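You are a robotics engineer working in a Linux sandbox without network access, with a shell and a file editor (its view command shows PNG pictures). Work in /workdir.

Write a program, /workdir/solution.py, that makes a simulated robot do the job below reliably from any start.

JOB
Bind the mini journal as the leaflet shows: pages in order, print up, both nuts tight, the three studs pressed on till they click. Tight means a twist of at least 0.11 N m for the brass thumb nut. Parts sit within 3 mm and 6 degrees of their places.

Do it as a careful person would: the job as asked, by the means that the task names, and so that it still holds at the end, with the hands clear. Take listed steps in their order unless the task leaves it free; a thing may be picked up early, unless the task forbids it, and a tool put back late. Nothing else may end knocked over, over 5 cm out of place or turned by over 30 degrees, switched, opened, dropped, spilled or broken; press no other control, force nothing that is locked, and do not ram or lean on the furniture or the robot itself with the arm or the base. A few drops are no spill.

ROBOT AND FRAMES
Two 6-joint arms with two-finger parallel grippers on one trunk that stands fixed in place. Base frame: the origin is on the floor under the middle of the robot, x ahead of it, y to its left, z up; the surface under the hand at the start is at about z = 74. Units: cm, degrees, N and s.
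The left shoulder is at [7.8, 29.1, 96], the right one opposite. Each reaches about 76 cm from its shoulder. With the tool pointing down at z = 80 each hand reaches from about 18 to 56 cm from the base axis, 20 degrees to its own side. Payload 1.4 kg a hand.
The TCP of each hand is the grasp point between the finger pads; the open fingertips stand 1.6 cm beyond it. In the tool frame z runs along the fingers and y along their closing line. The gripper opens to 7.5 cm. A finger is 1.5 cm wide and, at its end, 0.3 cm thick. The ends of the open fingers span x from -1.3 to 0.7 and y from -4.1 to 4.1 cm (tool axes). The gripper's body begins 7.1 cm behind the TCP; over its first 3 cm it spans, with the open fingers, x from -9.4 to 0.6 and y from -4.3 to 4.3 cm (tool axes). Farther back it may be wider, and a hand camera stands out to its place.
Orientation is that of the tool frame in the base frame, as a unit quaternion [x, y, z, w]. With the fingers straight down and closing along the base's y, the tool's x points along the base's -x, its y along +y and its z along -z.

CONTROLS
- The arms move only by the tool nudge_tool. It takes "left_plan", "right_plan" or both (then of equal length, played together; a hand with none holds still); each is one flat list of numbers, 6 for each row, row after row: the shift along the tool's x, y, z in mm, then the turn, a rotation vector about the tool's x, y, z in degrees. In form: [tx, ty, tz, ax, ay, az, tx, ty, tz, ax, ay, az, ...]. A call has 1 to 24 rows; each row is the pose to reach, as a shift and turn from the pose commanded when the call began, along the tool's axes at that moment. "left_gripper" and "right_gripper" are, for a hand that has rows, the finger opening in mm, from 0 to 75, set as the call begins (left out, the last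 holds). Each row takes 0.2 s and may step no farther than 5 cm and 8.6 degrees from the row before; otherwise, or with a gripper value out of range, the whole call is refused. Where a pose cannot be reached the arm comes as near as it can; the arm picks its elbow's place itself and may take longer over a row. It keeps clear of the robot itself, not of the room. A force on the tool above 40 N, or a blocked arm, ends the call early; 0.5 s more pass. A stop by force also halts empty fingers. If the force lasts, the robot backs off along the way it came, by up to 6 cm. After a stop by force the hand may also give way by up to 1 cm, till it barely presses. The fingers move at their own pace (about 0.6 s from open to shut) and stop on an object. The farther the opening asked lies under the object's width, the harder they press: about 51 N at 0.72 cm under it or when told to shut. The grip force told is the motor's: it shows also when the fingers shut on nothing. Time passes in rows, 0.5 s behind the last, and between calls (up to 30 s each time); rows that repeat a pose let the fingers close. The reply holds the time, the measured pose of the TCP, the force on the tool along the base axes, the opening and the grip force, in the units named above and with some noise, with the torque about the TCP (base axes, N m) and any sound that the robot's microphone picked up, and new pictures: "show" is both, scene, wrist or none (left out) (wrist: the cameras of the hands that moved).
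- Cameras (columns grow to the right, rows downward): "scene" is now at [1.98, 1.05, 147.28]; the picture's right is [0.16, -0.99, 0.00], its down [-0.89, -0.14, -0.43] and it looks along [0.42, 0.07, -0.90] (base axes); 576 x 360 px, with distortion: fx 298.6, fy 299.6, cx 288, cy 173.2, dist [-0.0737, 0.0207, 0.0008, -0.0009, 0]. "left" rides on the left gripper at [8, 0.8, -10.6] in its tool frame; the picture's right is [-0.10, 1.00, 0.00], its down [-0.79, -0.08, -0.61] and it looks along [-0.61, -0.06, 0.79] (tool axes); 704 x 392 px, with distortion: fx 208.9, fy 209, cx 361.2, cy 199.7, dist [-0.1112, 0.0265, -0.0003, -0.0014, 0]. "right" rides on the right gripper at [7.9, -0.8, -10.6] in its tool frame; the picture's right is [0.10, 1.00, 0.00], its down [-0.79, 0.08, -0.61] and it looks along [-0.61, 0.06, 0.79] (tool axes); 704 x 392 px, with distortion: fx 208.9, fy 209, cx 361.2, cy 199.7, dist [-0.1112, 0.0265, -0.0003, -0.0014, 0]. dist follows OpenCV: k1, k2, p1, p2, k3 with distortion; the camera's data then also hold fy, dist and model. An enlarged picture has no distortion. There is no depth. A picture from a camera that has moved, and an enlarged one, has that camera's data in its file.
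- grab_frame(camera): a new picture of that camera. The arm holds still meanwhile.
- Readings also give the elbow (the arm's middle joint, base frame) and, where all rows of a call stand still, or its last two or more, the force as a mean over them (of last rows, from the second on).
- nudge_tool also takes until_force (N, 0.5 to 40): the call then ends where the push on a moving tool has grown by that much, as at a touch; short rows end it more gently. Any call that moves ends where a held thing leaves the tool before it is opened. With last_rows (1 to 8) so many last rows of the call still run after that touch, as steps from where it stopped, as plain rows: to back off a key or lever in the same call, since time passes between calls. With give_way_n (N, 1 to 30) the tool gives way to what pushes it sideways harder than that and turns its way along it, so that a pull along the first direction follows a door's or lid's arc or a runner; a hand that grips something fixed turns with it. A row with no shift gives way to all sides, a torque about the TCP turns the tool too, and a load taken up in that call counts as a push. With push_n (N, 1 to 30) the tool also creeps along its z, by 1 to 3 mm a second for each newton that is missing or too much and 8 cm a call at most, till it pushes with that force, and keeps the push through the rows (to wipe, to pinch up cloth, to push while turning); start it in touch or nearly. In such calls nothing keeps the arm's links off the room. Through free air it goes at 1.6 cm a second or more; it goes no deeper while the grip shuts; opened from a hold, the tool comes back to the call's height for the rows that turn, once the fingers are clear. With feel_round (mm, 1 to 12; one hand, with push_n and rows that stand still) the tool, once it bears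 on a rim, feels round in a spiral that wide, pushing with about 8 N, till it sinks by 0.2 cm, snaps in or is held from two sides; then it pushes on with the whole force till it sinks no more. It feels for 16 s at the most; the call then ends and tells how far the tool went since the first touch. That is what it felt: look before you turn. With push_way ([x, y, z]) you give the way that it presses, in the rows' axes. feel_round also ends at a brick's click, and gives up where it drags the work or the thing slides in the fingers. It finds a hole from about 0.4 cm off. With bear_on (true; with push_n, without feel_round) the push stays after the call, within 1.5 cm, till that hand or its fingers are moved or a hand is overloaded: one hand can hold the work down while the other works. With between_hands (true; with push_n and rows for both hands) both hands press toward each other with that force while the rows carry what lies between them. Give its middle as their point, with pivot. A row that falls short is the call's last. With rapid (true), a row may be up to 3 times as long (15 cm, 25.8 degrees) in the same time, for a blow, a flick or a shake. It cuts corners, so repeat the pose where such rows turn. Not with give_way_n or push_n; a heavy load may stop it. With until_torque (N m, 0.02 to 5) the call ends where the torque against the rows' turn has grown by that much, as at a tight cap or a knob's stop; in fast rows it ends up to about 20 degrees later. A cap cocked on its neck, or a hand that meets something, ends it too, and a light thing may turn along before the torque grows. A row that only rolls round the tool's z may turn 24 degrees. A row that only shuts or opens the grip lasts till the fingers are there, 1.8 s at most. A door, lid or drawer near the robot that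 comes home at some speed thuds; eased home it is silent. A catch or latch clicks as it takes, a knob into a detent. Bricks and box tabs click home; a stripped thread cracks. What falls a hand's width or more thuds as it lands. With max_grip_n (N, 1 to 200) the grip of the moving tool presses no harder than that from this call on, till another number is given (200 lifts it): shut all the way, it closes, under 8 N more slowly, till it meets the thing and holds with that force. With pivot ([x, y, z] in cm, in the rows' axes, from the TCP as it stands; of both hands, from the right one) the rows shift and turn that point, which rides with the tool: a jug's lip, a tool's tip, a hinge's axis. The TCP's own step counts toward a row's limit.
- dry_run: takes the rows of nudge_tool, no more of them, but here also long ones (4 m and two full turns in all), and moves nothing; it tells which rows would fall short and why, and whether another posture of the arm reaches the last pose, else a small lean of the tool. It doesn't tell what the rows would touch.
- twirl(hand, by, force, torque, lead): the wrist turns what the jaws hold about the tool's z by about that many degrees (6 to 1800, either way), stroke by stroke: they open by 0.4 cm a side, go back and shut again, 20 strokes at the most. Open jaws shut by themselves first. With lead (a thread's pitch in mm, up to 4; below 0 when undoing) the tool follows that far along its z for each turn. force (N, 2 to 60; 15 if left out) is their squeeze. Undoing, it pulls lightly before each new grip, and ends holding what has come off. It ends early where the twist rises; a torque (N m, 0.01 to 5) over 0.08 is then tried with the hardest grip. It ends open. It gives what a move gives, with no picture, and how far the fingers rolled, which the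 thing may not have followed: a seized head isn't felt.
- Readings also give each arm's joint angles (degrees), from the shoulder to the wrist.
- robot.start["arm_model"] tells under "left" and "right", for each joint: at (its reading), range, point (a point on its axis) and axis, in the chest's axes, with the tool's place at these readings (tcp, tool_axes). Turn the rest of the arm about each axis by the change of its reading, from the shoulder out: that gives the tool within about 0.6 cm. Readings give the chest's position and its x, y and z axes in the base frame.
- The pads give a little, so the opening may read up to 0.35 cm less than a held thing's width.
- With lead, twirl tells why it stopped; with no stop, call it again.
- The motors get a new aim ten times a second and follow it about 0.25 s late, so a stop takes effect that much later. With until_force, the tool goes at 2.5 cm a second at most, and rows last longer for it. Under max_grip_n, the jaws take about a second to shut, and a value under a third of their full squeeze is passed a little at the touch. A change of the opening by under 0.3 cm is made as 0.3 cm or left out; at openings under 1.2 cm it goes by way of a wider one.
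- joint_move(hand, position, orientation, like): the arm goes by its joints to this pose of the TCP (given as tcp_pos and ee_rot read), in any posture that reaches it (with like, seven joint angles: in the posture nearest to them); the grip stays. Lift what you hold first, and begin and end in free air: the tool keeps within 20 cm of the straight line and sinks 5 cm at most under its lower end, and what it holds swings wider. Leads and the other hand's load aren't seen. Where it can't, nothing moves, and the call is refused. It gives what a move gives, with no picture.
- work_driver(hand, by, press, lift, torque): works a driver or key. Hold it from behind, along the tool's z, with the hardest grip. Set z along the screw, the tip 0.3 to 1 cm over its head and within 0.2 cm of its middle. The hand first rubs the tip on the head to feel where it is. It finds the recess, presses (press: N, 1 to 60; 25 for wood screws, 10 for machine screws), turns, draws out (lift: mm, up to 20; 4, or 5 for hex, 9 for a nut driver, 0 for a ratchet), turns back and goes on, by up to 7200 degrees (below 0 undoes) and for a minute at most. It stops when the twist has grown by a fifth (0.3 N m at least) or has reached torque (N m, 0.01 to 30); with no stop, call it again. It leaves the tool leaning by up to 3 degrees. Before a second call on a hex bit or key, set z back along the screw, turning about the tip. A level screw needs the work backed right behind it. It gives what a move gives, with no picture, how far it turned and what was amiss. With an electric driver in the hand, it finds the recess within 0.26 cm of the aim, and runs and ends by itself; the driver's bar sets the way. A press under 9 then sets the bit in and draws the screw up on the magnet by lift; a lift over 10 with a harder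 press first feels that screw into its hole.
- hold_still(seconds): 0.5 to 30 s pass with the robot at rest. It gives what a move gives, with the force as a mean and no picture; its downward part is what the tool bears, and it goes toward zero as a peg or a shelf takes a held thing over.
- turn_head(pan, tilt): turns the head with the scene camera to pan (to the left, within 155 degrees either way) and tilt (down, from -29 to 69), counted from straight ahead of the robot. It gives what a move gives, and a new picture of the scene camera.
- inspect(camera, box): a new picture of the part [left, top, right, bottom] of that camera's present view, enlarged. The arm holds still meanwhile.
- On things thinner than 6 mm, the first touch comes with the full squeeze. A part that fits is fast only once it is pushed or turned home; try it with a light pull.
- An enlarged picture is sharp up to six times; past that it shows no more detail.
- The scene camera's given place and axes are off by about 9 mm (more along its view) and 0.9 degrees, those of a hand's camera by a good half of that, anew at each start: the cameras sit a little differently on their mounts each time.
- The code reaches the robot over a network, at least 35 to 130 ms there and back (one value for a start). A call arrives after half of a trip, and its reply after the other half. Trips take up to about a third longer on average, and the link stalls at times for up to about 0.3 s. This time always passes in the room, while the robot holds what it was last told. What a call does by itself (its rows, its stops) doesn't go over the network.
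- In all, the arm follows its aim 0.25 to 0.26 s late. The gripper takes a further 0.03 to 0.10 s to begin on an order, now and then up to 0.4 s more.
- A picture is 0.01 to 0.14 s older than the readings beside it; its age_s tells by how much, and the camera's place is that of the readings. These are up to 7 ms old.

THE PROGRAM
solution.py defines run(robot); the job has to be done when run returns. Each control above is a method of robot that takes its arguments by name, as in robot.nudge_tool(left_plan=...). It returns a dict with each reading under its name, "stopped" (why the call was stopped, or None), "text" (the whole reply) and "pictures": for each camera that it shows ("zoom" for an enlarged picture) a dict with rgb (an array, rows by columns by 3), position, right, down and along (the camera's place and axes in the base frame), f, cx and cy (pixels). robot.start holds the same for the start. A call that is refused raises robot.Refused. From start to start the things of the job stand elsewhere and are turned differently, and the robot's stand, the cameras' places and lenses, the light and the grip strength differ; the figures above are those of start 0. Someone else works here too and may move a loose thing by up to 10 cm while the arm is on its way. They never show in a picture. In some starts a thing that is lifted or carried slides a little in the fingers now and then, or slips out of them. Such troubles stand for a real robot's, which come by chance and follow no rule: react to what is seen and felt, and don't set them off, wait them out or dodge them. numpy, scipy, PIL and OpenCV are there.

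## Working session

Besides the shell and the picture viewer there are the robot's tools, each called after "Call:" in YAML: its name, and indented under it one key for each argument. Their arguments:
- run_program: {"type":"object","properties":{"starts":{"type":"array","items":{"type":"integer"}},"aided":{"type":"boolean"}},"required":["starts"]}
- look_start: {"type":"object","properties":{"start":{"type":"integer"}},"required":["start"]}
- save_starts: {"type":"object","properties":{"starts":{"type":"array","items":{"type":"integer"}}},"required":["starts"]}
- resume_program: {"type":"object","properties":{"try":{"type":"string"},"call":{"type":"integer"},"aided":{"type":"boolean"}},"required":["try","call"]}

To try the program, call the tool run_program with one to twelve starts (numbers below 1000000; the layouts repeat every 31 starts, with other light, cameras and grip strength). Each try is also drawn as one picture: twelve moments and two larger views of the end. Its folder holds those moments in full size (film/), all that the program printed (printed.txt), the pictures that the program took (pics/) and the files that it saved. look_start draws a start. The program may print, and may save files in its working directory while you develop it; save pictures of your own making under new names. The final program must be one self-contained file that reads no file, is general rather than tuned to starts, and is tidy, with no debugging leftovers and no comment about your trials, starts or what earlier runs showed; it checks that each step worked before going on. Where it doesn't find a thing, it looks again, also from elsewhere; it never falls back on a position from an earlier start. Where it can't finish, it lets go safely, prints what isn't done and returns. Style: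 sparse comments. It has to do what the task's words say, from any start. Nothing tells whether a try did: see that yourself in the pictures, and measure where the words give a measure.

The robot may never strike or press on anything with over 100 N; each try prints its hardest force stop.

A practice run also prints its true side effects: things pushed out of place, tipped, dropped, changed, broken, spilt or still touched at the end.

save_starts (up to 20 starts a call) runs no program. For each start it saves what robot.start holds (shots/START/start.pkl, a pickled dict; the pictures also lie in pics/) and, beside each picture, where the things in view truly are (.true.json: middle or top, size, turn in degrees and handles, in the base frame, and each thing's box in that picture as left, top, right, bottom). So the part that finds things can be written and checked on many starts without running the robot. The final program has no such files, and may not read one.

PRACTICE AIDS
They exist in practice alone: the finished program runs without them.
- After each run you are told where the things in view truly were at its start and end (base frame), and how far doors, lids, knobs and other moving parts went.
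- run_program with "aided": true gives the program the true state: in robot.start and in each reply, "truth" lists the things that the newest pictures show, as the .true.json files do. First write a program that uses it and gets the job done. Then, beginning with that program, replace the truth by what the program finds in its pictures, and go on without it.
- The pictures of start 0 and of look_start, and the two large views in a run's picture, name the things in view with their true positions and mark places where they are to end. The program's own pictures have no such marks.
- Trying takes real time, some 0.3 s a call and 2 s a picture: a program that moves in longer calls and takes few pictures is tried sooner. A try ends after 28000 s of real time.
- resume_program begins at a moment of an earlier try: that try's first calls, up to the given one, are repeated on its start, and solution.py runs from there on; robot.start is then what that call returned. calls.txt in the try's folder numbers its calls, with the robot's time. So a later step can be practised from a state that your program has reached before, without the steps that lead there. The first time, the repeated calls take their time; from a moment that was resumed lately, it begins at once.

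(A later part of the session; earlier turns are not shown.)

```bash
cd /workdir && ls && wc -l src/*.py && cat build.sh && cat t36.py
```

```text
__pycache__
build.sh
cams.pkl
dbg.py
e1.py
e2.py
e3.py
e4.py
e5.py
e6.py
e7.py
ed.py
grid.py
heads.pkl
kin.py
last.sh
layouts.pkl
lib0.py
mont.py
old
pics
pics36.pkl
runs
shots
solution.py
src
src_043
src_044
start0
t1.py
t10.py
t11.py
t12.py
t13.py
t14.py
t15.py
t16.py
t17.py
t18.py
t19.py
t2.py
t20.py
t21.py
t22.py
t23.py
t24.py
t25.py
t26.py
t27.py
t28.py
t29.py
t3.py
t30.py
t31.py
t32.py
t33.py
t34.py
t35.py
t36.py
t37.py
t4.py
t40.py
t41.py
t42.py
t43.py
t44.py
t45.py
t46.py
t47.py
t48.py
t49.py
t5.py
t50.py
t51.py
t52.py
t53.py
t54.py
t55.py
t56.py
t6.py
t7.py
t8.py
t9.py
tab.py
tab2.py
tab3.py
tl.py
v26.pkl
v34.pkl
v44.pkl
vis0.py
x1.py
x2.py
x3.py
x4.py
x5.py
x6.py
x7.py
   103 src/a_base.py
   225 src/b_view.py
   324 src/c_hand.py
    34 src/c_search.py
   388 src/d_things.py
    69 src/g_room.py
   223 src/h_bench.py
   248 src/i_sheets.py
   338 src/j_parts.py
    75 src/k_job.py
    10 src/z_run.py
  2037 total
#!/bin/bash
# build.sh [exp.py [RUNNO CALL]]; lines ending in #D are dropped from the final build
cd /workdir
if [ -n "$1" ]; then cat src/[a-y]_*.py $1 dbg.py > solution.py; else cat src/[a-z]_*.py | grep -v '#D$' > solution.py; fi
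if [ -n "$2" ]; then echo "RESUME = ($3, '$(base64 -w0 runs/$(printf %03d $((10#$2)))_*/ck_$3.bin)')" >> solution.py; fi
python3 -m py_compile solution.py
exec(open('tl.py').read())
L=pickle.load(open('layouts.pkl','rb'))
def fake(k):
    R=Replay('35_30'); b=Bench(R); red=[x for x in L[k] if x['name']=='red page'][0]
    o=np.round((np.array(red['centre'][:2])-[-7.5,23]-[2.5,3.5])/5)*5+[2.5,3.5]
    for h in b.hands: h.world=frame([-o[0],-o[1],0])
    for i,s in enumerate(b.sheets): s.T=frame([0,POST_Y-s.holes[0,1],b.level(i+1)])
    nn=iter(b.nuts)
    for x in L[k]:
        if 'nut' in x['name']: t=next(nn)
        elif 'stud' in x['name']: t=[s for s in b.studs if s.name.split()[0] in x['name']][0]
        else: continue
        p=np.array(x['centre'])-[*o,0]; t.T=frame(p,turn([0,x['tilt']*np.sign(p[0]),0]))
    return b,o
if __name__=='__main__':
  notes=[]
  def say(*a): notes.append(a)
  for k in map(int,sys.argv[1:]):
    b,o=fake(k); print('layout',k,o); t0=time.time()
    for i,t in enumerate(b.nuts+b.studs):
        seat=frame([(-3.6,3.6)[i],POST_Y,80.82] if i<2 else [3.6*(i-3),PEG_Y,80.41])
        if t.T is None: print('  missing',t.name); t.T=seat; continue
        seats=seat_ways(b,t,seat); line=f'  {t.name[:6]} {t.T[:2,3]} t{tilt(t.T):.0f}:'
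        for step in range(5):
            try: (_,h,lean,yaw,goal,w,ex),stop=part_route(b,t,seats)
            except Trouble as e: line+=' NOWAY'; break
            line+=f' {h.side[0]} l{lean} y{yaw-h.bearing(t.T[:3,3]):.0f} b{h.elbow(goal):.0f} c{notes[-1][9]:.1f} w{w:.1f}+{ex} low{lowest(goal)-t.T[2,3]:.2f}'
            if stop is None: line+=f' -> seat c{seats[h,lean][0]:.1f} y{seats[h,lean][1]:.0f} x{seats[h,lean][2]}'; break
            T=stop@inv(goal)@t.T; e=tilt(T); line+=f' -> l{notes[-1][11]} {stop[:2,3].round()} t{e:.0f} |'
            r=0 if e<50 else 90 if e<130 else 180
            t.T=frame([*T[:2,3],MAT_Z+(t.radius if r==90 else t.height/2)],turn([0,0,heading(T[:3,2])])@turn([0,r,0]))
        t.T=seat
        if i<2: h,g=stroke_plan(b,seat); line+=f' strokes {h.side[0]} l{180-tilt(g[0]):.0f} {7.5*len(g)-7.5}'
        if 'NOWAY' in line or '|' in line or len(sys.argv)<4: print(line)
    if len(sys.argv)<4: print('  %.0fs'%(time.time()-t0))
```

```bash
cd /workdir && sed -i 's/(_,h,lean,yaw,goal,w,ex),stop/(_,h,lean,yaw,bank,goal,w,ex),stop/' t36.py && cat src/a_base.py src/b_view.py src/c_search.py
```

```text
"""Binds the mini journal.

Lengths are in cm. The world frame is the cutting mat's: its origin lies under the middle of the
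jig, x runs along the spine, y toward the spine. The mat's grid tells each camera where it is.
"""
import collections
import contextlib
import functools
import itertools

import cv2
import numpy as np
from scipy.spatial.transform import Rotation

TABLE_Z, MAT_Z, RAIL_Z, BOARD_Z, LEDGE_Z, POST_Z = 74.0, 74.9, 75.7, 78.14, 80.2, 81.1
MAT_HALF, JIG_HALF = np.array([15.0, 38.0]), np.array([7.0, 4.8])
GRID = 2.0
POST_X, POST_Y, PEG_Y = 3.6, 1.9, -1.0
TIP, REACH, PAD = 1.6, 1.76, 0.6
DOWN = np.diag([-1.0, 1.0, -1.0])
UP = np.array([0.0, 0.0, 1.0])


class Trouble(Exception):
    pass


def turn(vector):
    return Rotation.from_rotvec(np.radians(vector)).as_matrix()


def angles(matrix):
    return np.degrees(Rotation.from_matrix(matrix).as_rotvec())


def frame(position, rotation=np.eye(3)):
    T = np.eye(4)
    T[:3, :3], T[:3, 3] = rotation, position
    return T


def tool(position, lean=0.0, yaw=0.0):
    """Fingers down, leaning away from the camera's side by lean."""
    return frame(position, turn([0, 0, yaw]) @ turn([0, -lean, 0]) @ DOWN)


def moved(T, step):
    """Shifts a pose by step[:3] and turns it about its own origin by step[3:], in outer axes."""
    return frame(T[:3, 3] + step[:3], turn(step[3:]) @ T[:3, :3])


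def raised(T, by):
    return frame(T[:3, 3] + by * UP, T[:3, :3])


def gap(A, B):
    """The step that takes B to A."""
    return np.r_[A[:3, 3] - B[:3, 3], angles(A[:3, :3] @ B[:3, :3].T)]


def carry(T, points):
    return np.asarray(points, float) @ T[:3, :3].T + T[:3, 3]


def gauge(points, tolerance, about):
    """Rows that turn a step about a point into the shifts of other points, in tolerances."""
    rows = [np.c_[np.eye(3), np.radians(np.cross(np.eye(3), p - about)).T] for p in np.atleast_2d(points)]
    return np.vstack([r / np.asarray(tolerance)[:, None] for r in rows])


def best_step(misses, weight, off, sigma):
    """The step that best cancels misses(step), of which large ones count little, and off, in sigmas."""
    step = np.zeros(len(off))
    e = misses(step)
    E = np.array([misses(0.01 * nudge) - e for nudge in np.eye(len(off))]).T / 0.01
    for _ in range(20):
        W = E.T * weight ** 2 / (1 + (e + E @ step) ** 2)
        step = -np.linalg.solve(W @ E + np.diag(sigma ** -2.0), W @ e + off / sigma ** 2)
    return step


def unit(v):
    return v / np.maximum(np.linalg.norm(v, axis=-1, keepdims=True), 1e-9)


def within(points, half):
    return (np.abs(np.asarray(points)[..., :2]) < half).all(-1)


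def heading(v):
    return np.degrees(np.arctan2(v[1], v[0]))


def apart(a, b):
    return abs((a - b + 180) % 360 - 180)


def tilt(T):
    return np.degrees(np.arccos(np.clip(T[2, 2], -1, 1)))


inv = np.linalg.inv
norm = np.linalg.norm


class View:
    """A picture with its lens and its pose: told is as the robot gives it, T in the world."""

    def __init__(self, picture):
        self.rgb = picture["rgb"].astype(np.float32)
        self.f = np.array([picture["f"], picture.get("fy", picture["f"])])
        self.c = np.array([picture["cx"], picture["cy"]]) - 0.5
        self.dist = np.array(picture.get("dist", np.zeros(5)), float)
        axes = np.array([picture["right"], picture["down"], picture["along"]]).T
        self.told = frame(picture["position"], Rotation.from_matrix(axes).as_matrix())
        self.T = self.told
        self.size = np.array(self.rgb.shape[1::-1])
        self.grey, self.support = None, 0

    def bend(self, xy):
        k1, k2, p1, p2 = self.dist[:4]
        x, y = xy[..., 0], xy[..., 1]
        r = x * x + y * y
        g = 1 + k1 * r + k2 * r * r
        return np.stack([x * g + 2 * p1 * x * y + p2 * (r + 2 * x * x),
                         y * g + p1 * (r + 2 * y * y) + 2 * p2 * x * y], -1)

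    def project(self, points, T=None):
        T = self.T if T is None else T
        local = (np.asarray(points, float) - T[:3, 3]) @ T[:3, :3]
        xy = np.clip(local[..., :2] / np.maximum(local[..., 2:], 1e-2), -20, 20)
        return (self.bend(xy) if self.dist.any() else xy) * self.f + self.c

    def ray(self, pixels, T=None):
        T = self.T if T is None else T
        xy = bent = (np.asarray(pixels, float) - self.c) / self.f
        for _ in range(25 if self.dist.any() else 0):
            xy = xy + 0.8 * (bent - self.bend(xy))
        return np.concatenate([xy, np.ones_like(xy[..., :1])], -1) @ T[:3, :3].T

    def on_level(self, pixels, z, T=None):
        T = self.T if T is None else T
        d = self.ray(pixels, T)
        return T[:3, 3] + d * (z - T[2, 3]) / np.minimum(d[..., 2:], -1e-3)

    def inside(self, pixels, margin=3):
        return ((pixels > margin) & (pixels < self.size - 1 - margin)).all(-1)

    def sample(self, pixels, image=None):
        image = self.rgb if image is None else image
        uv = np.clip(pixels, -9, 9999).astype(np.float32).reshape(len(pixels), -1, 2)
        out = cv2.remap(image, uv[..., 0], uv[..., 1], cv2.INTER_LINEAR)
        return out.reshape(pixels.shape[:-1] + image.shape[2:])

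    def plan(self, z, xs, ys):
        """The level z seen from above: rows along xs, columns along ys."""
        X, Y = np.meshgrid(xs, ys, indexing="ij")
        return self.sample(self.project(np.stack([X, Y, np.full_like(X, z)], -1)))


def grid_pieces():
    middles = [(x, y, MAT_Z, 0) for x in range(-14, 15, 2) for y in range(-35, 36, 2)]
    middles += [(x, y, MAT_Z, 1) for y in range(-36, 37, 2) for x in range(-13, 14, 2)]
    middles = np.array(middles)
    return middles[:, :3], middles[:, 3].astype(int)


GRID_MIDDLES, GRID_AXES = grid_pieces()


def grid_marks(view, span):
    """Finds pieces of grid line within span of where they are expected.

    Gives their pixels, the world axis across each, their contrast and pixels per cm across them.
    """
    uv = view.project(GRID_MIDDLES)
    across, along = np.eye(3)[GRID_AXES], np.eye(3)[1 - GRID_AXES]
    way = unit(view.project(GRID_MIDDLES + 0.1 * along) - uv)
    side = 10 * (view.project(GRID_MIDDLES + 0.1 * across) - uv)
    scale = np.abs(way[:, 0] * side[:, 1] - way[:, 1] * side[:, 0])
    depth = unit(GRID_MIDDLES - view.T[:3, 3]) @ view.T[:3, 2]
    keep = view.inside(uv) & (depth > 0.5) & (scale > 4.5)
    if keep.sum() < 8:
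        raise Trouble("the mat is out of view")
    middles, axes, across, along, scale = (a[keep] for a in (GRID_MIDDLES, GRID_AXES, across, along, scale))
    blur = np.maximum(0.9 / scale, 0.035)
    count = 61 if span > 0.6 else 31
    t = np.linspace(-1, 1, count) * (span + 2.5 * blur)[:, None]
    s = np.linspace(-0.85, 0.85, 18)
    patch = view.sample(view.project(middles[:, None, None] + t[:, :, None, None] * across[:, None, None]
                                     + s[None, None, :, None] * along[:, None, None]))
    light = np.log(patch.mean(-1) + 3)
    tint = np.log(patch.mean(2) + 3)
    tint -= tint.mean(-1, keepdims=True)
    level = light.mean((1, 2))
    plain = np.ptp(cv2.blur(light.reshape(-1, 18), (3, 1)).reshape(light.shape), axis=(1, 2)) < 0.65
    plain &= level > np.log(0.55 * (np.median(view.rgb[::8, ::8]) if view.grey is None else view.grey.mean()))
    u = (t[:, :, None] - t[:, None, :]) / blur[:, None, None]
    bell = np.exp(-u * u / 2)
    bell /= bell.sum(2, keepdims=True)
    hat = bell * ((bell * u * u).sum(2, keepdims=True) - u * u)
    ridge = (hat * light.mean(2)[:, None, :]).sum(2)
    ridge[np.abs(t) > span] = -1
    rows, i = np.arange(len(t)), np.clip(ridge.argmax(1), 1, count - 2)
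    before, peak, after = ridge[rows, i - 1], ridge[rows, i], ridge[rows, i + 1]
    good = plain & (before > -1) & (after > -1) & (peak > 0.006)
    if good.sum() < 8:
        raise Trouble("the mat's grid doesn't show")
    good &= np.abs(tint - np.median(tint[good].mean(1), 0)).max((1, 2)) < 0.08
    good &= np.abs(level - np.median(level[good] if good.any() else level)) < 0.5
    if good.sum() < 8:
        raise Trouble("the mat's grid doesn't show")
    view.grey = np.median(patch[good].mean((1, 2)), 0)
    offset = t[rows, i] + 0.5 * (before - after) / np.minimum(before - 2 * peak + after, -1e-9) * (t[:, 1] - t[:, 0])
    pixels = view.project(middles + offset[:, None] * across)
    return pixels[good], axes[good], peak[good], scale[good]


def grid_misses(view, marks, T):
    spot = view.on_level(marks[0], MAT_Z, T)[np.arange(len(marks[1])), marks[1]]
    return spot - GRID * np.round(spot / GRID), spot


def grid_fit(view, marks, T, prior, sigma, noise, use=None):
    _, axes, contrast, scale = marks
    miss, spot = grid_misses(view, marks, T)
    use = np.ones(len(axes), bool) if use is None else use
    lines, rays, rows = (spot - miss)[use], view.ray(marks[0][use], np.eye(4)), np.arange(use.sum())
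    weight = (np.sqrt(np.minimum(contrast / 0.04, 1)) / np.maximum(noise, np.maximum(0.3 / scale, 0.009)))[use]

    def misses(step):
        C = moved(T, step)
        d = rays @ C[:3, :3].T
        return weight * ((C[:3, 3] + d * (MAT_Z - C[2, 3]) / np.minimum(d[:, 2:], -1e-3))[rows, axes[use]] - lines)

    for _ in range(2):
        T = moved(T, best_step(misses, 1.0, gap(T, prior), sigma))
    return T


def grid_lock(view, marks, seed, sigma):
    """Locks onto the grid in a patch about seed and grows the patch."""
    spots = view.on_level(marks[0], MAT_Z)
    reach = norm(spots - seed, axis=1)
    miss, _ = grid_misses(view, marks, view.T)
    shift = np.zeros(6)
    for axis in (0, 1):
        weight = np.minimum(marks[2], 0.04) * np.exp(-(reach / 4) ** 2) * (marks[1] == axis)
        shift[axis] = -np.angle((weight * np.exp(2j * np.pi * miss / GRID)).sum()) * GRID / (2 * np.pi)
    T = start = moved(view.T, shift)
    for radius in (4.5, 7, 10, 15, 25, 99):
        T = grid_fit(view, marks, T, start, sigma, 0.1, reach < radius)
    return T, (np.abs(grid_misses(view, marks, T)[0]) < 0.15).sum()


def bold_line_votes(view, marks, axis):
    """Every fifth line is bolder: the evidence for each of the five ways the lock may lie."""
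    miss, spot = grid_misses(view, marks, view.T)
    use = (np.abs(miss) < 0.03 + 0.6 / marks[3]) & (marks[1] == axis)
    index, strength = np.round(spot[use] / GRID).astype(int), np.log(marks[2][use])
    places = view.on_level(marks[0][use], MAT_Z)
    beside = (norm(places[:, None] - places[None], axis=2) < 4.7) & (index[:, None] != index[None])
    excess = np.array([s - np.median(strength[b]) if b.sum() > 1 else np.nan for s, b in zip(strength, beside)])
    votes = np.zeros(5)
    for line in np.unique(index):
        values = excess[(index == line) & ~np.isnan(excess)]
        if len(values):
            votes[line % 5] += min(len(values), 5) * (np.clip(np.median(values), 0, 0.8) - 0.35)
    return votes


def bold_line_shift(view, marks, expected, doubt):
    off, shift = (expected - view.on_level(view.size / 2, MAT_Z))[:2], np.zeros(6)
    for axis in (0, 1):
        votes = bold_line_votes(view, marks, axis)
        shift[axis] = GRID * max(range(-2, 3), key=lambda k: votes[-k % 5]
                                 - 1.5 * np.log1p(((k * GRID - off[axis]) / (doubt + 0.5)) ** 2))
    return shift


def grid_guess(view, sigma):
    """The best of a few locks that start where the grid shows richest."""
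    marks = grid_marks(view, 1.0)
    spots = view.on_level(marks[0], MAT_Z)
    near = np.exp(-(norm(spots[:, None] - spots[None], axis=2) / 4) ** 2) * np.minimum(marks[2], 0.04)
    rich = np.minimum(near @ (marks[1] == 0), near @ (marks[1] == 1))
    best, most = view.T, 0
    for _ in range(4):
        seed = spots[rich.argmax()]
        rich[norm(spots - seed, axis=1) < 5] = 0
        T, count = grid_lock(view, marks, seed, sigma)
        if count > most:
            best, most = T, count
        if most > 0.8 * len(spots):
            break
    return best


def locate(view, doubt=0.5, tilt=2.0):
    """Sets view.T from the mat's grid; it is off by about doubt (cm) and tilt (degrees) before."""
    prior, sigma = view.T, np.r_[[doubt] * 3, [tilt] * 3]
    expected = view.on_level(view.size / 2, MAT_Z)
    found = []
    for search in (False, True):
        view.T = prior
        try:
            if search:
                view.T = grid_guess(view, sigma + [0.5, 0.5, 0.5, 0, 0, 0])
            for span, noise in ((0.45, 0.1), (0.25, 0.03)):
                marks = grid_marks(view, span)
                view.T = grid_fit(view, marks, view.T, view.T if search else prior, sigma, noise)
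            view.T = moved(view.T, bold_line_shift(view, marks, expected, doubt))
            marks = grid_marks(view, 0.16)
        except Trouble:
            continue
        view.T = grid_fit(view, marks, view.T, view.T, sigma, 0.0)
        good = np.abs(grid_misses(view, marks, view.T)[0]) < 0.015 + 0.4 / marks[3]
        support = min((good & (marks[1] == axis)).sum() for axis in (0, 1))
        strain = norm(gap(view.T, prior) / sigma)
        if support >= 5 and good.mean() > 0.7 and strain < 9:
            found.append((good.sum() - strain ** 2, support, view.T))
            if doubt < 1 and support >= 12 and good.mean() > 0.9 and strain < 2:
                break
    if not found:
        view.T = prior
        raise Trouble("the mat's grid doesn't fit the picture")
    _, view.support, view.T = max(found, key=lambda f: f[0])
    return view


BENCH = np.array([[-20.0, -46.0], [22.0, 46.0]])


def lattice(low, high, step):
    xs, ys = (np.arange(a, b + step / 2, step) for a, b in zip(low, high))
    return xs, ys, np.stack(np.meshgrid(xs, ys, indexing="ij"), -1)


def find_mat(view):
    """The world frame in the base frame: a grey mat on a lighter table, the dark jig and its light board in the middle."""
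    spots = lattice(-MAT_HALF - 3, MAT_HALF + 3, 0.5)[2]
    mat = within(spots, MAT_HALF - 0.5) & ~within(spots, JIG_HALF + [3, 1])
    regions = [~within(spots, MAT_HALF + 1), mat, mat & within(spots, [15, 9]),
               within(spots, JIG_HALF) & ~within(spots, [9, 3.6]), within(spots, [5, 2.5])]
    xs, ys, _ = lattice([5, -75], [90, 75], 0.5)
    best, world = 0.01, None
    for yaw in range(-12, 13, 2):
        R = frame([0, 0, 0], turn([0, 0, yaw]))
        view.T = inv(R) @ view.told
        plan = view.plan(MAT_Z + 1, xs, ys) + 1
        light, tinted = plan.mean(-1), plan.min(-1) < 0.7 * plan.max(-1)
        for grey in np.geomspace(50, 160, 8):
            same = (np.abs(np.log(light / grey)) < 0.22) & ~tinted
            kinds = [light > 1.25 * grey, same, same, light < 0.8 * grey, light > 1.15 * grey]
            score = np.prod([0.05 + cv2.matchTemplate(kind.astype(np.float32), (region / region.sum()).astype(np.float32), cv2.TM_CCORR)
                             for kind, region in zip(kinds, regions)], axis=0)
            i, j = np.unravel_index(score.argmax(), score.shape)
            if score[i, j] > best:
                best, world = score[i, j], R @ frame([xs[i] - spots[0, 0, 0], ys[j] - spots[0, 0, 1], 0])
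    if world is None:
        raise Trouble("the mat doesn't show")
    return world
```

```bash
cd /workdir && cat src/c_hand.py src/g_room.py
```

```text
JOINTS = [0, 1, 3, 4, 5, 6]
JOINT_SCATTER = np.array([0.14, 0.18, 0.18, 0.2, 0.18, 0.18])
LAGS = np.array([[-0.26, -1.15, -0.5, -0.38, -0.47, -0.4], [0.26, 0.85, 0.35, 0.38, 0.45, 0.4]])
LAG_SPREAD = np.array([0.2, 0.8, 0.6, 0.4, 0.35, 0.35])
JOINT_SETS = [np.array(s, bool) for s in itertools.product((0, 1), repeat=6) if any(s)]
STIFFNESS = np.array([1.4, 1.4, 1.4, 0.17, 0.17, 0.17])
TRUNK_FRONT, TRUNK_TOP = 16.5, 85.5
BODY = np.array([*itertools.product((-9.4, -6, -3, 0.6), np.linspace(-4.5, 4.5, 7), (-7.1, -8.1, -9.1, -10.1)),
                 *[(-PAD - rise, y, REACH - rise) for rise in range(3, 9) for y in (-3, -1, 1, 3)]])
CAMERA = np.array([*itertools.product((-1.2, 0, 1.2), (-1.2, 1.2), (-2.4, -1.2, 0))])
ERROR_SIZES = np.array([2.0] * 6 + [1.0] * 3 + [0.5] * 3 + [0.6] * 3 + [1.0] * 3)


class Hand:
    """One arm. It learns its joints' friction from the readings and its true pose from the pictures."""

    def __init__(self, robot, side):
        self.robot, self.side, self.sign = robot, side, 1 if side == "left" else -1
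        model = robot.start["arm_model"][side]
        chest = frame(robot.start["chest position"], np.array(robot.start["chest axes"]).T)
        self.zero = np.array(model["at"])[JOINTS]
        self.limits = np.array(model["range"])[JOINTS].T
        self.points = carry(chest, np.array(model["point"])[JOINTS])
        self.axes = unit(np.array(model["axis"])[JOINTS] @ chest[:3, :3].T)
        self.home = frame(carry(chest, model["tcp"]),
                          Rotation.from_matrix(chest[:3, :3] @ np.array(model["tool_axes"]).T).as_matrix())
        self.lens = View(robot.start["pictures"][side])
        self.told_mount = inv(self.home) @ self.lens.told
        self.mount = self.told_mount.copy()
        self.world = np.eye(4)
        self.lag, self.snaps = LAGS.copy(), 0
        self.forget()
        self.hear(robot.start)
        self.aim, self.synced = self.told, False

    def forget(self):
        self.normal, self.evidence = np.diag(ERROR_SIZES ** -2), np.zeros(len(ERROR_SIZES))
        self.error, self.rest = np.zeros(len(ERROR_SIZES)), np.zeros(6)
        self.seen_at = self.learnt_at = self.grey = None

    def hear(self, reply):
        self.reply = reply
        self.q = np.array(reply[self.side + "_joint angles"])[JOINTS]
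        self.told = frame(reply[self.side + "_tcp_pos"], self.chain(self.q)[0][:3, :3])
        self.width = reply[self.side + "_grip_width"]
        self.snaps += any(sound in str(reply.get("heard")) for sound in ("snap", "click"))
        return reply

    def chain(self, q):
        """The tool's pose, its Jacobian (cm and degrees per degree) and the joints' places."""
        R, t, axes, points = np.eye(3), np.zeros(3), [], []
        turns = Rotation.from_rotvec(self.axes * np.radians(q - self.zero)[:, None]).as_matrix()
        for axis, point, Q in zip(self.axes, self.points, turns):
            axes.append(R @ axis)
            points.append(R @ point + t)
            t, R = R @ (point - Q @ point) + t, R @ Q
        T, axes, points = frame(t, R) @ self.home, np.array(axes), np.array(points)
        return T, np.vstack([np.radians(np.cross(axes, T[:3, 3] - points)).T, axes.T]), points

    def error_terms(self, q):
        T, J, points = self.chain(q)
        out = unit((T[:3, 3] - points[0]) * [1, 1, 0])
        sag = J[:, 1:4] * ((T[:3, 3] - points[1:4]) @ out) / 40
        swing = np.vstack([np.radians(np.cross(np.eye(3), T[:3, 3] - points[1])).T, np.eye(3)])
        return T, J, np.hstack([J, np.eye(6)[:, :3], swing, np.vstack([np.zeros((3, 3)), T[:3, :3]]), sag])

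    def true_at(self, q, told=None):
        """The true pose in the world at these joint readings, and the Jacobian in the world's axes."""
        T, J, terms = self.error_terms(q)
        error = terms @ self.error
        if self.seen_at is not None:
            error = error + self.rest * np.exp(-(norm(T[:3, 3] - self.seen_at[:3, 3]) / 20) ** 2)
        return self.world @ moved(T if told is None else told, error), np.kron(np.eye(2), self.world[:3, :3]) @ J

    @property
    def pose(self):
        return self.true_at(self.q, self.told)[0]

    @property
    def shoulder(self):
        return carry(self.world, self.points[0])

    @property
    def body(self):
        """Points on the gripper's body and camera, in the tool's frame."""
        return np.vstack([BODY, carry(self.mount, CAMERA)])

    def trunk_lift(self, T):
        """How far a pose has to be raised to pass well clear of the robot's trunk."""
        x, _, z = carry(inv(self.world) @ T, self.body).T
        return max((TRUNK_TOP + 3.5 - 3 * np.maximum(x - TRUNK_FRONT - 1, 0) - z).max(), 0)

    def trunk_room(self, told):
        """How far the gripper stays from the trunk at a pose in the base frame."""
        return norm(np.maximum(carry(told, self.body)[:, ::2] - [TRUNK_FRONT, TRUNK_TOP], 0), axis=1).min()

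    def sees(self, T, point):
        """Whether the camera looks past the trunk at a point."""
        eye, point = carry(inv(self.world), [carry(T, self.mount[:3, 3]), point])
        return np.interp(TRUNK_TOP, [point[2], eye[2]], [point[0], eye[0]]) > TRUNK_FRONT + 0.8

    def bearing(self, point):
        return heading(np.asarray(point)[:2] - self.shoulder[:2])

    def nearest(self, goal, q=None, margin=1.0, bend=5.0):
        """The joint readings that come nearest to a true pose, and by how much they miss it."""
        low, high = self.limits[0] + margin, self.limits[1] - margin
        low[2] = bend
        if q is None:
            swing = heading(carry(inv(self.world), goal[:3, 3]) - self.points[0])
            roll = (heading((inv(self.world) @ goal)[:2, 1]) - 90 - swing + 180) % 360 - 180
            q = np.clip([swing * self.axes[0, 2], 50, 60, 60, 90, roll * self.axes[5, 2]], low, high)
        weight = np.array([1, 1, 1, 0.35, 0.35, 0.35])
        for _ in range(30):
            T, J = self.true_at(q)
            miss, J = weight * gap(goal, T), weight[:, None] * J
            if norm(miss) < 0.004:
                break
            J = J * ~np.where(J.T @ miss < 0, q <= low, q >= high)
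            step = np.linalg.solve(J.T @ J + 2e-5 * np.eye(6), J.T @ miss)
            q, before = np.clip(q + step * min(1, 25 / max(np.abs(step).max(), 1e-9)), low, high), q
            if np.abs(q - before).max() < 0.005:
                break
        return q, norm(miss)

    def elbow(self, goal, margin=4.0):
        """How far the elbow is bent at a pose, 0 where it is out of reach."""
        if norm(goal[:2, 3] - self.shoulder[:2]) > 73 or self.sign * (self.shoulder[1] - goal[1, 3]) > 47:
            return 0
        if self.trunk_room(inv(self.world) @ goal) < 0.5 or norm(carry(goal, self.body)[:, :2] - self.shoulder[:2], axis=1).min() < 9:
            return 0
        q, miss = self.nearest(goal, margin=margin)
        return q[2] if miss < 0.02 and q[2] < 150 and self.trunk_room(self.chain(q)[0]) > 0.6 else 0

    def send(self, aims, opening=None, **options):
        if opening is not None:
            options[self.side + "_gripper"] = float(np.clip(10 * opening, 0, 75))
        rows = [self.aim]
        for T in aims:
            start, step = rows[-1], gap(T, rows[-1])
            count = int(max(norm(step[:3]) / 4.8, norm(step[3:]) / 8.3)) + 1
            rows += [moved(start, step * k / count) for k in range(1, count + 1)]
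        for first in range(1, len(rows), 24):
            steps = [inv(self.aim) @ T for T in rows[first:first + 24]]
            plan = [float(v) for S in steps for v in (*10 * S[:3, 3], *angles(S[:3, :3]))]
            reply = self.hear(self.robot.nudge_tool(**{self.side + "_plan": plan}, **options))
            self.aim = self.aim @ steps[-1]
            if reply["stopped"] or "out of reach" in reply["text"]:
                self.aim, self.synced = self.told, False
                break
        return reply

    def follow(self, path, learn=True, **options):
        """Leads the joints along path, each ahead of it by its friction's dead band.

        The give-way mode tracks most closely. The last row puts each joint in the middle of its
        band, where it doesn't creep.
        """
        aims, way, since, start = [], np.zeros(6), self.q, self.q
        for q in path:
            going = np.abs(q - since) > 0.04
            way, since = np.where(going, np.sign(q - since), way), np.where(going, q, since)
            aims.append(self.chain(q + self.lag.mean(0) + way * np.ptp(self.lag, axis=0) / 2)[0])
        self.send(aims + [aims[-1], self.chain(q + self.lag.mean(0))[0]], give_way_n=30, **options)
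        if self.reply["stopped"] or "out of reach" in self.reply["text"]:
            raise Trouble(f"the {self.side} hand was stopped: {self.reply['stopped'] or 'out of reach'}")
        for j in np.nonzero((np.abs(q - start) > 0.1) & (way == np.sign(q - start)) & self.synced & learn)[0]:
            change = 0.25 * np.clip(q[j] - self.q[j], -0.5, 0.5)
            if abs(self.q[j] - start[j]) < 0.05:
                change = way[j] * max(abs(change), 0.08)
            self.lag[int(way[j] > 0), j] += change
        self.lag = np.clip(self.lag, LAGS - LAG_SPREAD, LAGS + LAG_SPREAD)

    def line(self, q, goal, pace, slack=0.1):
        at = self.true_at(q)[0]
        step, path = gap(goal, at), []
        count = int(np.ceil(max(norm(step[:3]) / pace, norm(step[3:]) / 7.6, 1e-6)))
        for share in np.arange(1, count + 1) / count:
            q, miss = self.nearest(moved(at, share * step), q)
            if miss > slack:
                raise Trouble(f"the {self.side} hand can't get there")
            path.append(q)
        return path

    def arrive(self, path, **options):
        before = path[-2] if len(path) > 1 else self.q
        self.follow(path[:-1] + [0.35 * before + 0.65 * path[-1], path[-1]], **{"learn": len(path) < 7, **options})

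    def go(self, *goals, pace=2.5, slack=0.1, **options):
        """Moves through the goals in straight lines, at most pace cm a row."""
        path = [self.q]
        for goal in goals:
            path += self.line(path[-1], goal, pace, slack)
        self.arrive(path[1:], **options)

    def travel(self, goal, lift, **options):
        """Rises, crosses by the joints and comes down to goal; lift tells how far a pose has to be raised."""
        path = self.line(self.q, raised(self.pose, lift(self.pose)), 1.5, 9)
        over = self.nearest(raised(goal, lift(goal)))[0]
        count = int(np.max(np.abs(over - path[-1]) / [3.5, 4, 6, 6, 6, 6])) + 2
        for q in np.linspace(path[-1], over, count)[1:]:
            T = self.true_at(q)[0]
            path.append(self.nearest(raised(T, lift(T)), q)[0])
        self.arrive(path + self.line(path[-1], goal, 2.0, 9), **options)

    def dip_way(self):
        """The step of the tool for each cm that the shoulder alone lowers it, and the shoulder's turn."""
        column = self.true_at(self.q)[1][:, 1]
        return column / -column[2], np.eye(6)[1] / -column[2]

    def dip(self, by):
        """Lowers the tool by the shoulder alone, so that the other joints stay stuck where they are."""
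        self.follow([self.q + self.dip_way()[1] * d for d in np.linspace(0, by, int(abs(by) / 0.25) + 2)[1:]], False)

    def lower(self, by):
        """Dips till the tool has sunk by that much, or is held up by a few newtons."""
        goal, behind = self.pose[2, 3] - by, 0
        for _ in range(3):
            aim = goal - min(0.7 * behind, 0.4)
            self.dip(self.pose[2, 3] - aim)
            behind = self.pose[2, 3] - aim
            if self.pose[2, 3] < goal + 0.12:
                break

    def bear(self, q, point, forces):
        """Presses straight down at point with these forces in turn, by winding the joints' springs from q."""
        T, J = self.true_at(q)
        give = (np.degrees(J[:3].T @ -UP) + J[3:].T @ np.cross(point - T[:3, 3], -UP)) / 100 / STIFFNESS
        return self.send([self.chain(q + self.lag.mean(0) + give * force)[0] for force in forces], give_way_n=30)

    def settle(self, goal, measure, tries=12):
        """Corrects, with as few joints as will do, till measure @ (what is left of the way) is under 1."""
        for _ in range(tries):
            T, J = self.true_at(self.q, self.told)
            miss, J = measure @ gap(goal, T), measure @ J
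            if norm(miss) < 1:
                return True
            best, least = None, np.inf
            for use in JOINT_SETS:
                step = np.zeros(6)
                step[use] = np.linalg.solve(J[:, use].T @ J[:, use] + 0.05 * np.eye(use.sum()), J[:, use].T @ miss)
                cost = norm(miss - J @ step) ** 2 + 0.5 * norm(J[:, use] * JOINT_SCATTER[use]) ** 2
                if cost < least:
                    best, least = step, cost
            self.follow([self.q + best])
        return False

    def sync(self, goal=None):
        """A joint move in free air to a pose as read, after which the commanded pose is known exactly."""
        goal = self.told if goal is None else goal
        try:
            self.hear(self.robot.joint_move(hand=self.side, position=goal[:3, 3].tolist(),
                                            orientation=Rotation.from_matrix(goal[:3, :3]).as_quat().tolist(),
                                            like=np.insert(self.q, 2, 0).tolist()))
        except self.robot.Refused:
            return False
        self.aim, self.synced = goal, True
        return True

    def grip(self, opening, force=None):
        self.send([self.aim], opening=opening, **({"max_grip_n": force} if force else {}))
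        return self.width

    def picture(self, points, width):
        """An enlarged picture around points, at least width pixels of the camera's view wide."""
        uv = np.clip(self.lens.project(np.atleast_2d(points), self.pose @ self.mount), 0, self.lens.size)
        shape = self.lens.size / self.lens.size[0]
        half = shape * min(max(width, 1.15 * (np.ptp(uv, axis=0) / shape).max()), 520) / 2
        middle = np.clip((uv.min(0) + uv.max(0)) / 2, half, self.lens.size - half)
        box = [int(round(v)) for v in (*(middle - half), *(middle + half))]
        view = View(self.robot.inspect(camera=self.side, box=box)["pictures"]["zoom"])
        self.told = frame(self.told[:3, 3], (view.told @ inv(self.told_mount))[:3, :3])
        view.T, view.grey = self.pose @ self.mount, self.grey
        return view

    def look(self, points, width=380):
        """A picture whose pose, and with it the hand's, is taken from the mat's grid."""
        view = self.picture(points, width)
        away = 99 if self.seen_at is None else norm(gap(self.told, self.seen_at) * [1, 1, 1, 0.3, 0.3, 0.3])
        try:
            locate(view, *((0.3, 1.0) if away < 6 else (0.6, 2.0) if away < 99 else (1.6, 4.0)))
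        except Trouble:
            if self.seen_at is None:
                raise
            view.grey, view.support = self.grey, 0
            return view
        self.grey = view.grey
        error = gap(inv(self.world) @ view.T @ inv(self.mount), self.told)
        terms = self.error_terms(self.q)[2]
        if self.learnt_at is None or norm(gap(self.told, self.learnt_at) * [1, 1, 1, 0.3, 0.3, 0.3]) > 3:
            weighted = terms.T / np.array([0.12] * 3 + [0.17] * 3) ** 2
            self.normal, self.evidence = self.normal + weighted @ terms, self.evidence + weighted @ error
            self.error, self.learnt_at = np.linalg.solve(self.normal, self.evidence), self.told
        self.rest, self.seen_at = error - terms @ self.error, self.told
        return view

    def fingertips(self, views):
        """Finds the camera's true place on the gripper from the open fingertips, dark in all the views."""
        view, half = views[0], self.width / 2 + 0.1
        light = cv2.GaussianBlur(np.max([v.rgb.max(2) for v in views], 0), (0, 0), 1.2)
        rays = []
        for sign in (-1, 1):
            tip, root = view.project([[0.6, sign * half, TIP], [-0.3, sign * (half + 0.2), -1.5]], self.told_mount)
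            way = unit(root - tip)
            s, t = np.arange(-110.0, 130), np.arange(-90.0, 91)
            pixels = tip + s[:, None, None] * way + t[None, :, None] * np.array([way[1], -way[0]])
            patch = np.where(view.inside(pixels, 0), view.sample(pixels, light), np.nan)
            dark, bright = np.nanpercentile(patch[-40:], 25), np.nanpercentile(patch[:90], 50)
            mask = (patch < dark + 0.5 * min(bright - dark, dark + 30)).astype(np.uint8)
            mask = cv2.morphologyEx(mask, cv2.MORPH_OPEN, np.ones((3, 3), np.uint8))
            labels = cv2.connectedComponents(mask)[1]
            rows, columns = np.nonzero(labels == np.bincount(labels.ravel(), minlength=2)[1:].argmax() + 1)
            if bright < 1.4 * dark or len(rows) < 1500 or (rows < rows.min() + 12).sum() > 330:
                raise Trouble("a fingertip doesn't show")
            apex = pixels[rows.min(), 0] + columns[rows < rows.min() + 4].mean() * np.array([way[1], -way[0]])
            rays.append(view.ray(apex, self.told_mount))
        both = np.c_[-rays[0], rays[1]]
        depth = np.linalg.lstsq(both, [0, 2 * half, 0], rcond=None)[0]
        place = np.array([0.6, 0, TIP]) - (rays[0] * depth[0] + rays[1] * depth[1]) / 2
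        if norm(both @ depth - [0, 2 * half, 0]) > 0.25 or norm(place - self.told_mount[:3, 3]) > 3:
            raise Trouble("the fingertips don't fit the camera")
        self.mount = frame(place, self.told_mount[:3, :3])


def ground(points, margin=0.12):
    """The height of the fixed things under points: table, mat, rails, jig and the leaflet behind them."""
    points = np.asarray(points)
    x, y = points[..., 0], points[..., 1]
    rail = (np.abs(np.abs(np.abs(x) - 7.5) - 2.7) < 0.3 + margin) & (np.abs(y) > 9.9 - margin)
    rail &= (y < 36 + margin) & (y > np.where(x < 0, -26.9, -34.4) - margin)
    kinds = [(x > 19.5 + (points[..., 2] - TABLE_Z) / 2) & (np.abs(y + 4) < 29),
             np.hypot(np.abs(x) - POST_X, y - POST_Y) < 0.25 + margin, within(points, np.array([6.3, 3.5]) + margin),
             within(points, JIG_HALF + margin), rail, within(points, MAT_HALF + margin)]
    return np.select(kinds, [105, POST_Z, BOARD_Z, 75.9, RAIL_Z, MAT_Z], TABLE_Z)


def surface(points, others, margin=0.12):
    """The height of the fixed things and the others, all widened by margin, under points."""
    low, high = points[:, :2].min(0, initial=99) - margin, points[:, :2].max(0, initial=-99) + margin
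    near = [thing for thing in others if norm(thing.T[:2, 3] - np.clip(thing.T[:2, 3], low, high)) < 1.2 * thing.shell.max() + 0.3]
    return np.max([ground(points, margin)] + [thing.top_at(points, margin) for thing in near], 0)


def in_sight(view, points):
    """Which points aren't hidden behind the mat's edge."""
    eye = view.T[:3, 3]
    return (points[:, 2] > MAT_Z - 0.1) | ~within(eye + (points - eye) * (MAT_Z - eye[2]) / (points[:, 2:] - eye[2]), MAT_HALF)


@functools.cache
def finger_points(*openings):
    grid = itertools.product(openings, (0, 0.3, 0.7, 1.3, 2.5), np.linspace(0, 1, 5), (-1, 1), (0, 1))
    opening, rise, across, side, out = np.array(list(grid)).T
    return np.c_[PAD - across * (2 * PAD + rise), side * (opening / 2 + out * (0.35 + 0.22 * rise)), REACH - rise]


def headroom(points, others, margin=0.12):
    """How far the lowest of the points stays above the fixed things and the others."""
    return (points[:, 2] - surface(points, others, margin)).min()


def crossing_lift(points, floor):
    """How far points have to be raised to pass over floor, and higher over the jig."""
    away = norm(np.maximum(np.abs(points[:, :2]) - [8.5, 6.0], 0), axis=1)
    return max((np.maximum(floor, POST_Z + 2.2 - away) - points[:, 2]).max(), 0)


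def pinch(lean, yaw, low, shift=0.0, bank=0.0):
    """The tool's pose about a point: the fingers' ends shift beyond it, their lowest corner low above it.

    A bank about the fingers' direction swings the camera up and aside, which lets the hand lean farther.
    """
    R = tool([0, 0, 0], lean, yaw)
    place = turn([0, 0, yaw]) @ [shift, 0, low + PAD * abs(np.sin(np.radians(lean)))]
    T = frame(place - carry(R, [0, 0, REACH]), R[:3, :3])
    return frame([0, 0, 0], turn(bank * R[:3, 2])) @ T if bank else T


def easing(bend):
    """The cost of working with the elbow this straight: the straighter, the less precise."""
    return max(60 - bend, 0) / 10 + max(25 - bend, 0) / 3


def lowest(T):
    return carry(T, [[PAD, 0, REACH], [-PAD, 0, REACH]])[:, 2].min()


def on_pads(points):
    """The share of points, in the tool's frame, that lie well within the finger pads."""
    x, rise = points[:, 0], REACH - points[:, 2]
    return np.clip(np.min([PAD - x, rise, (x + PAD + rise) * 0.7], axis=0) / 0.2, 0, 1).mean()
```

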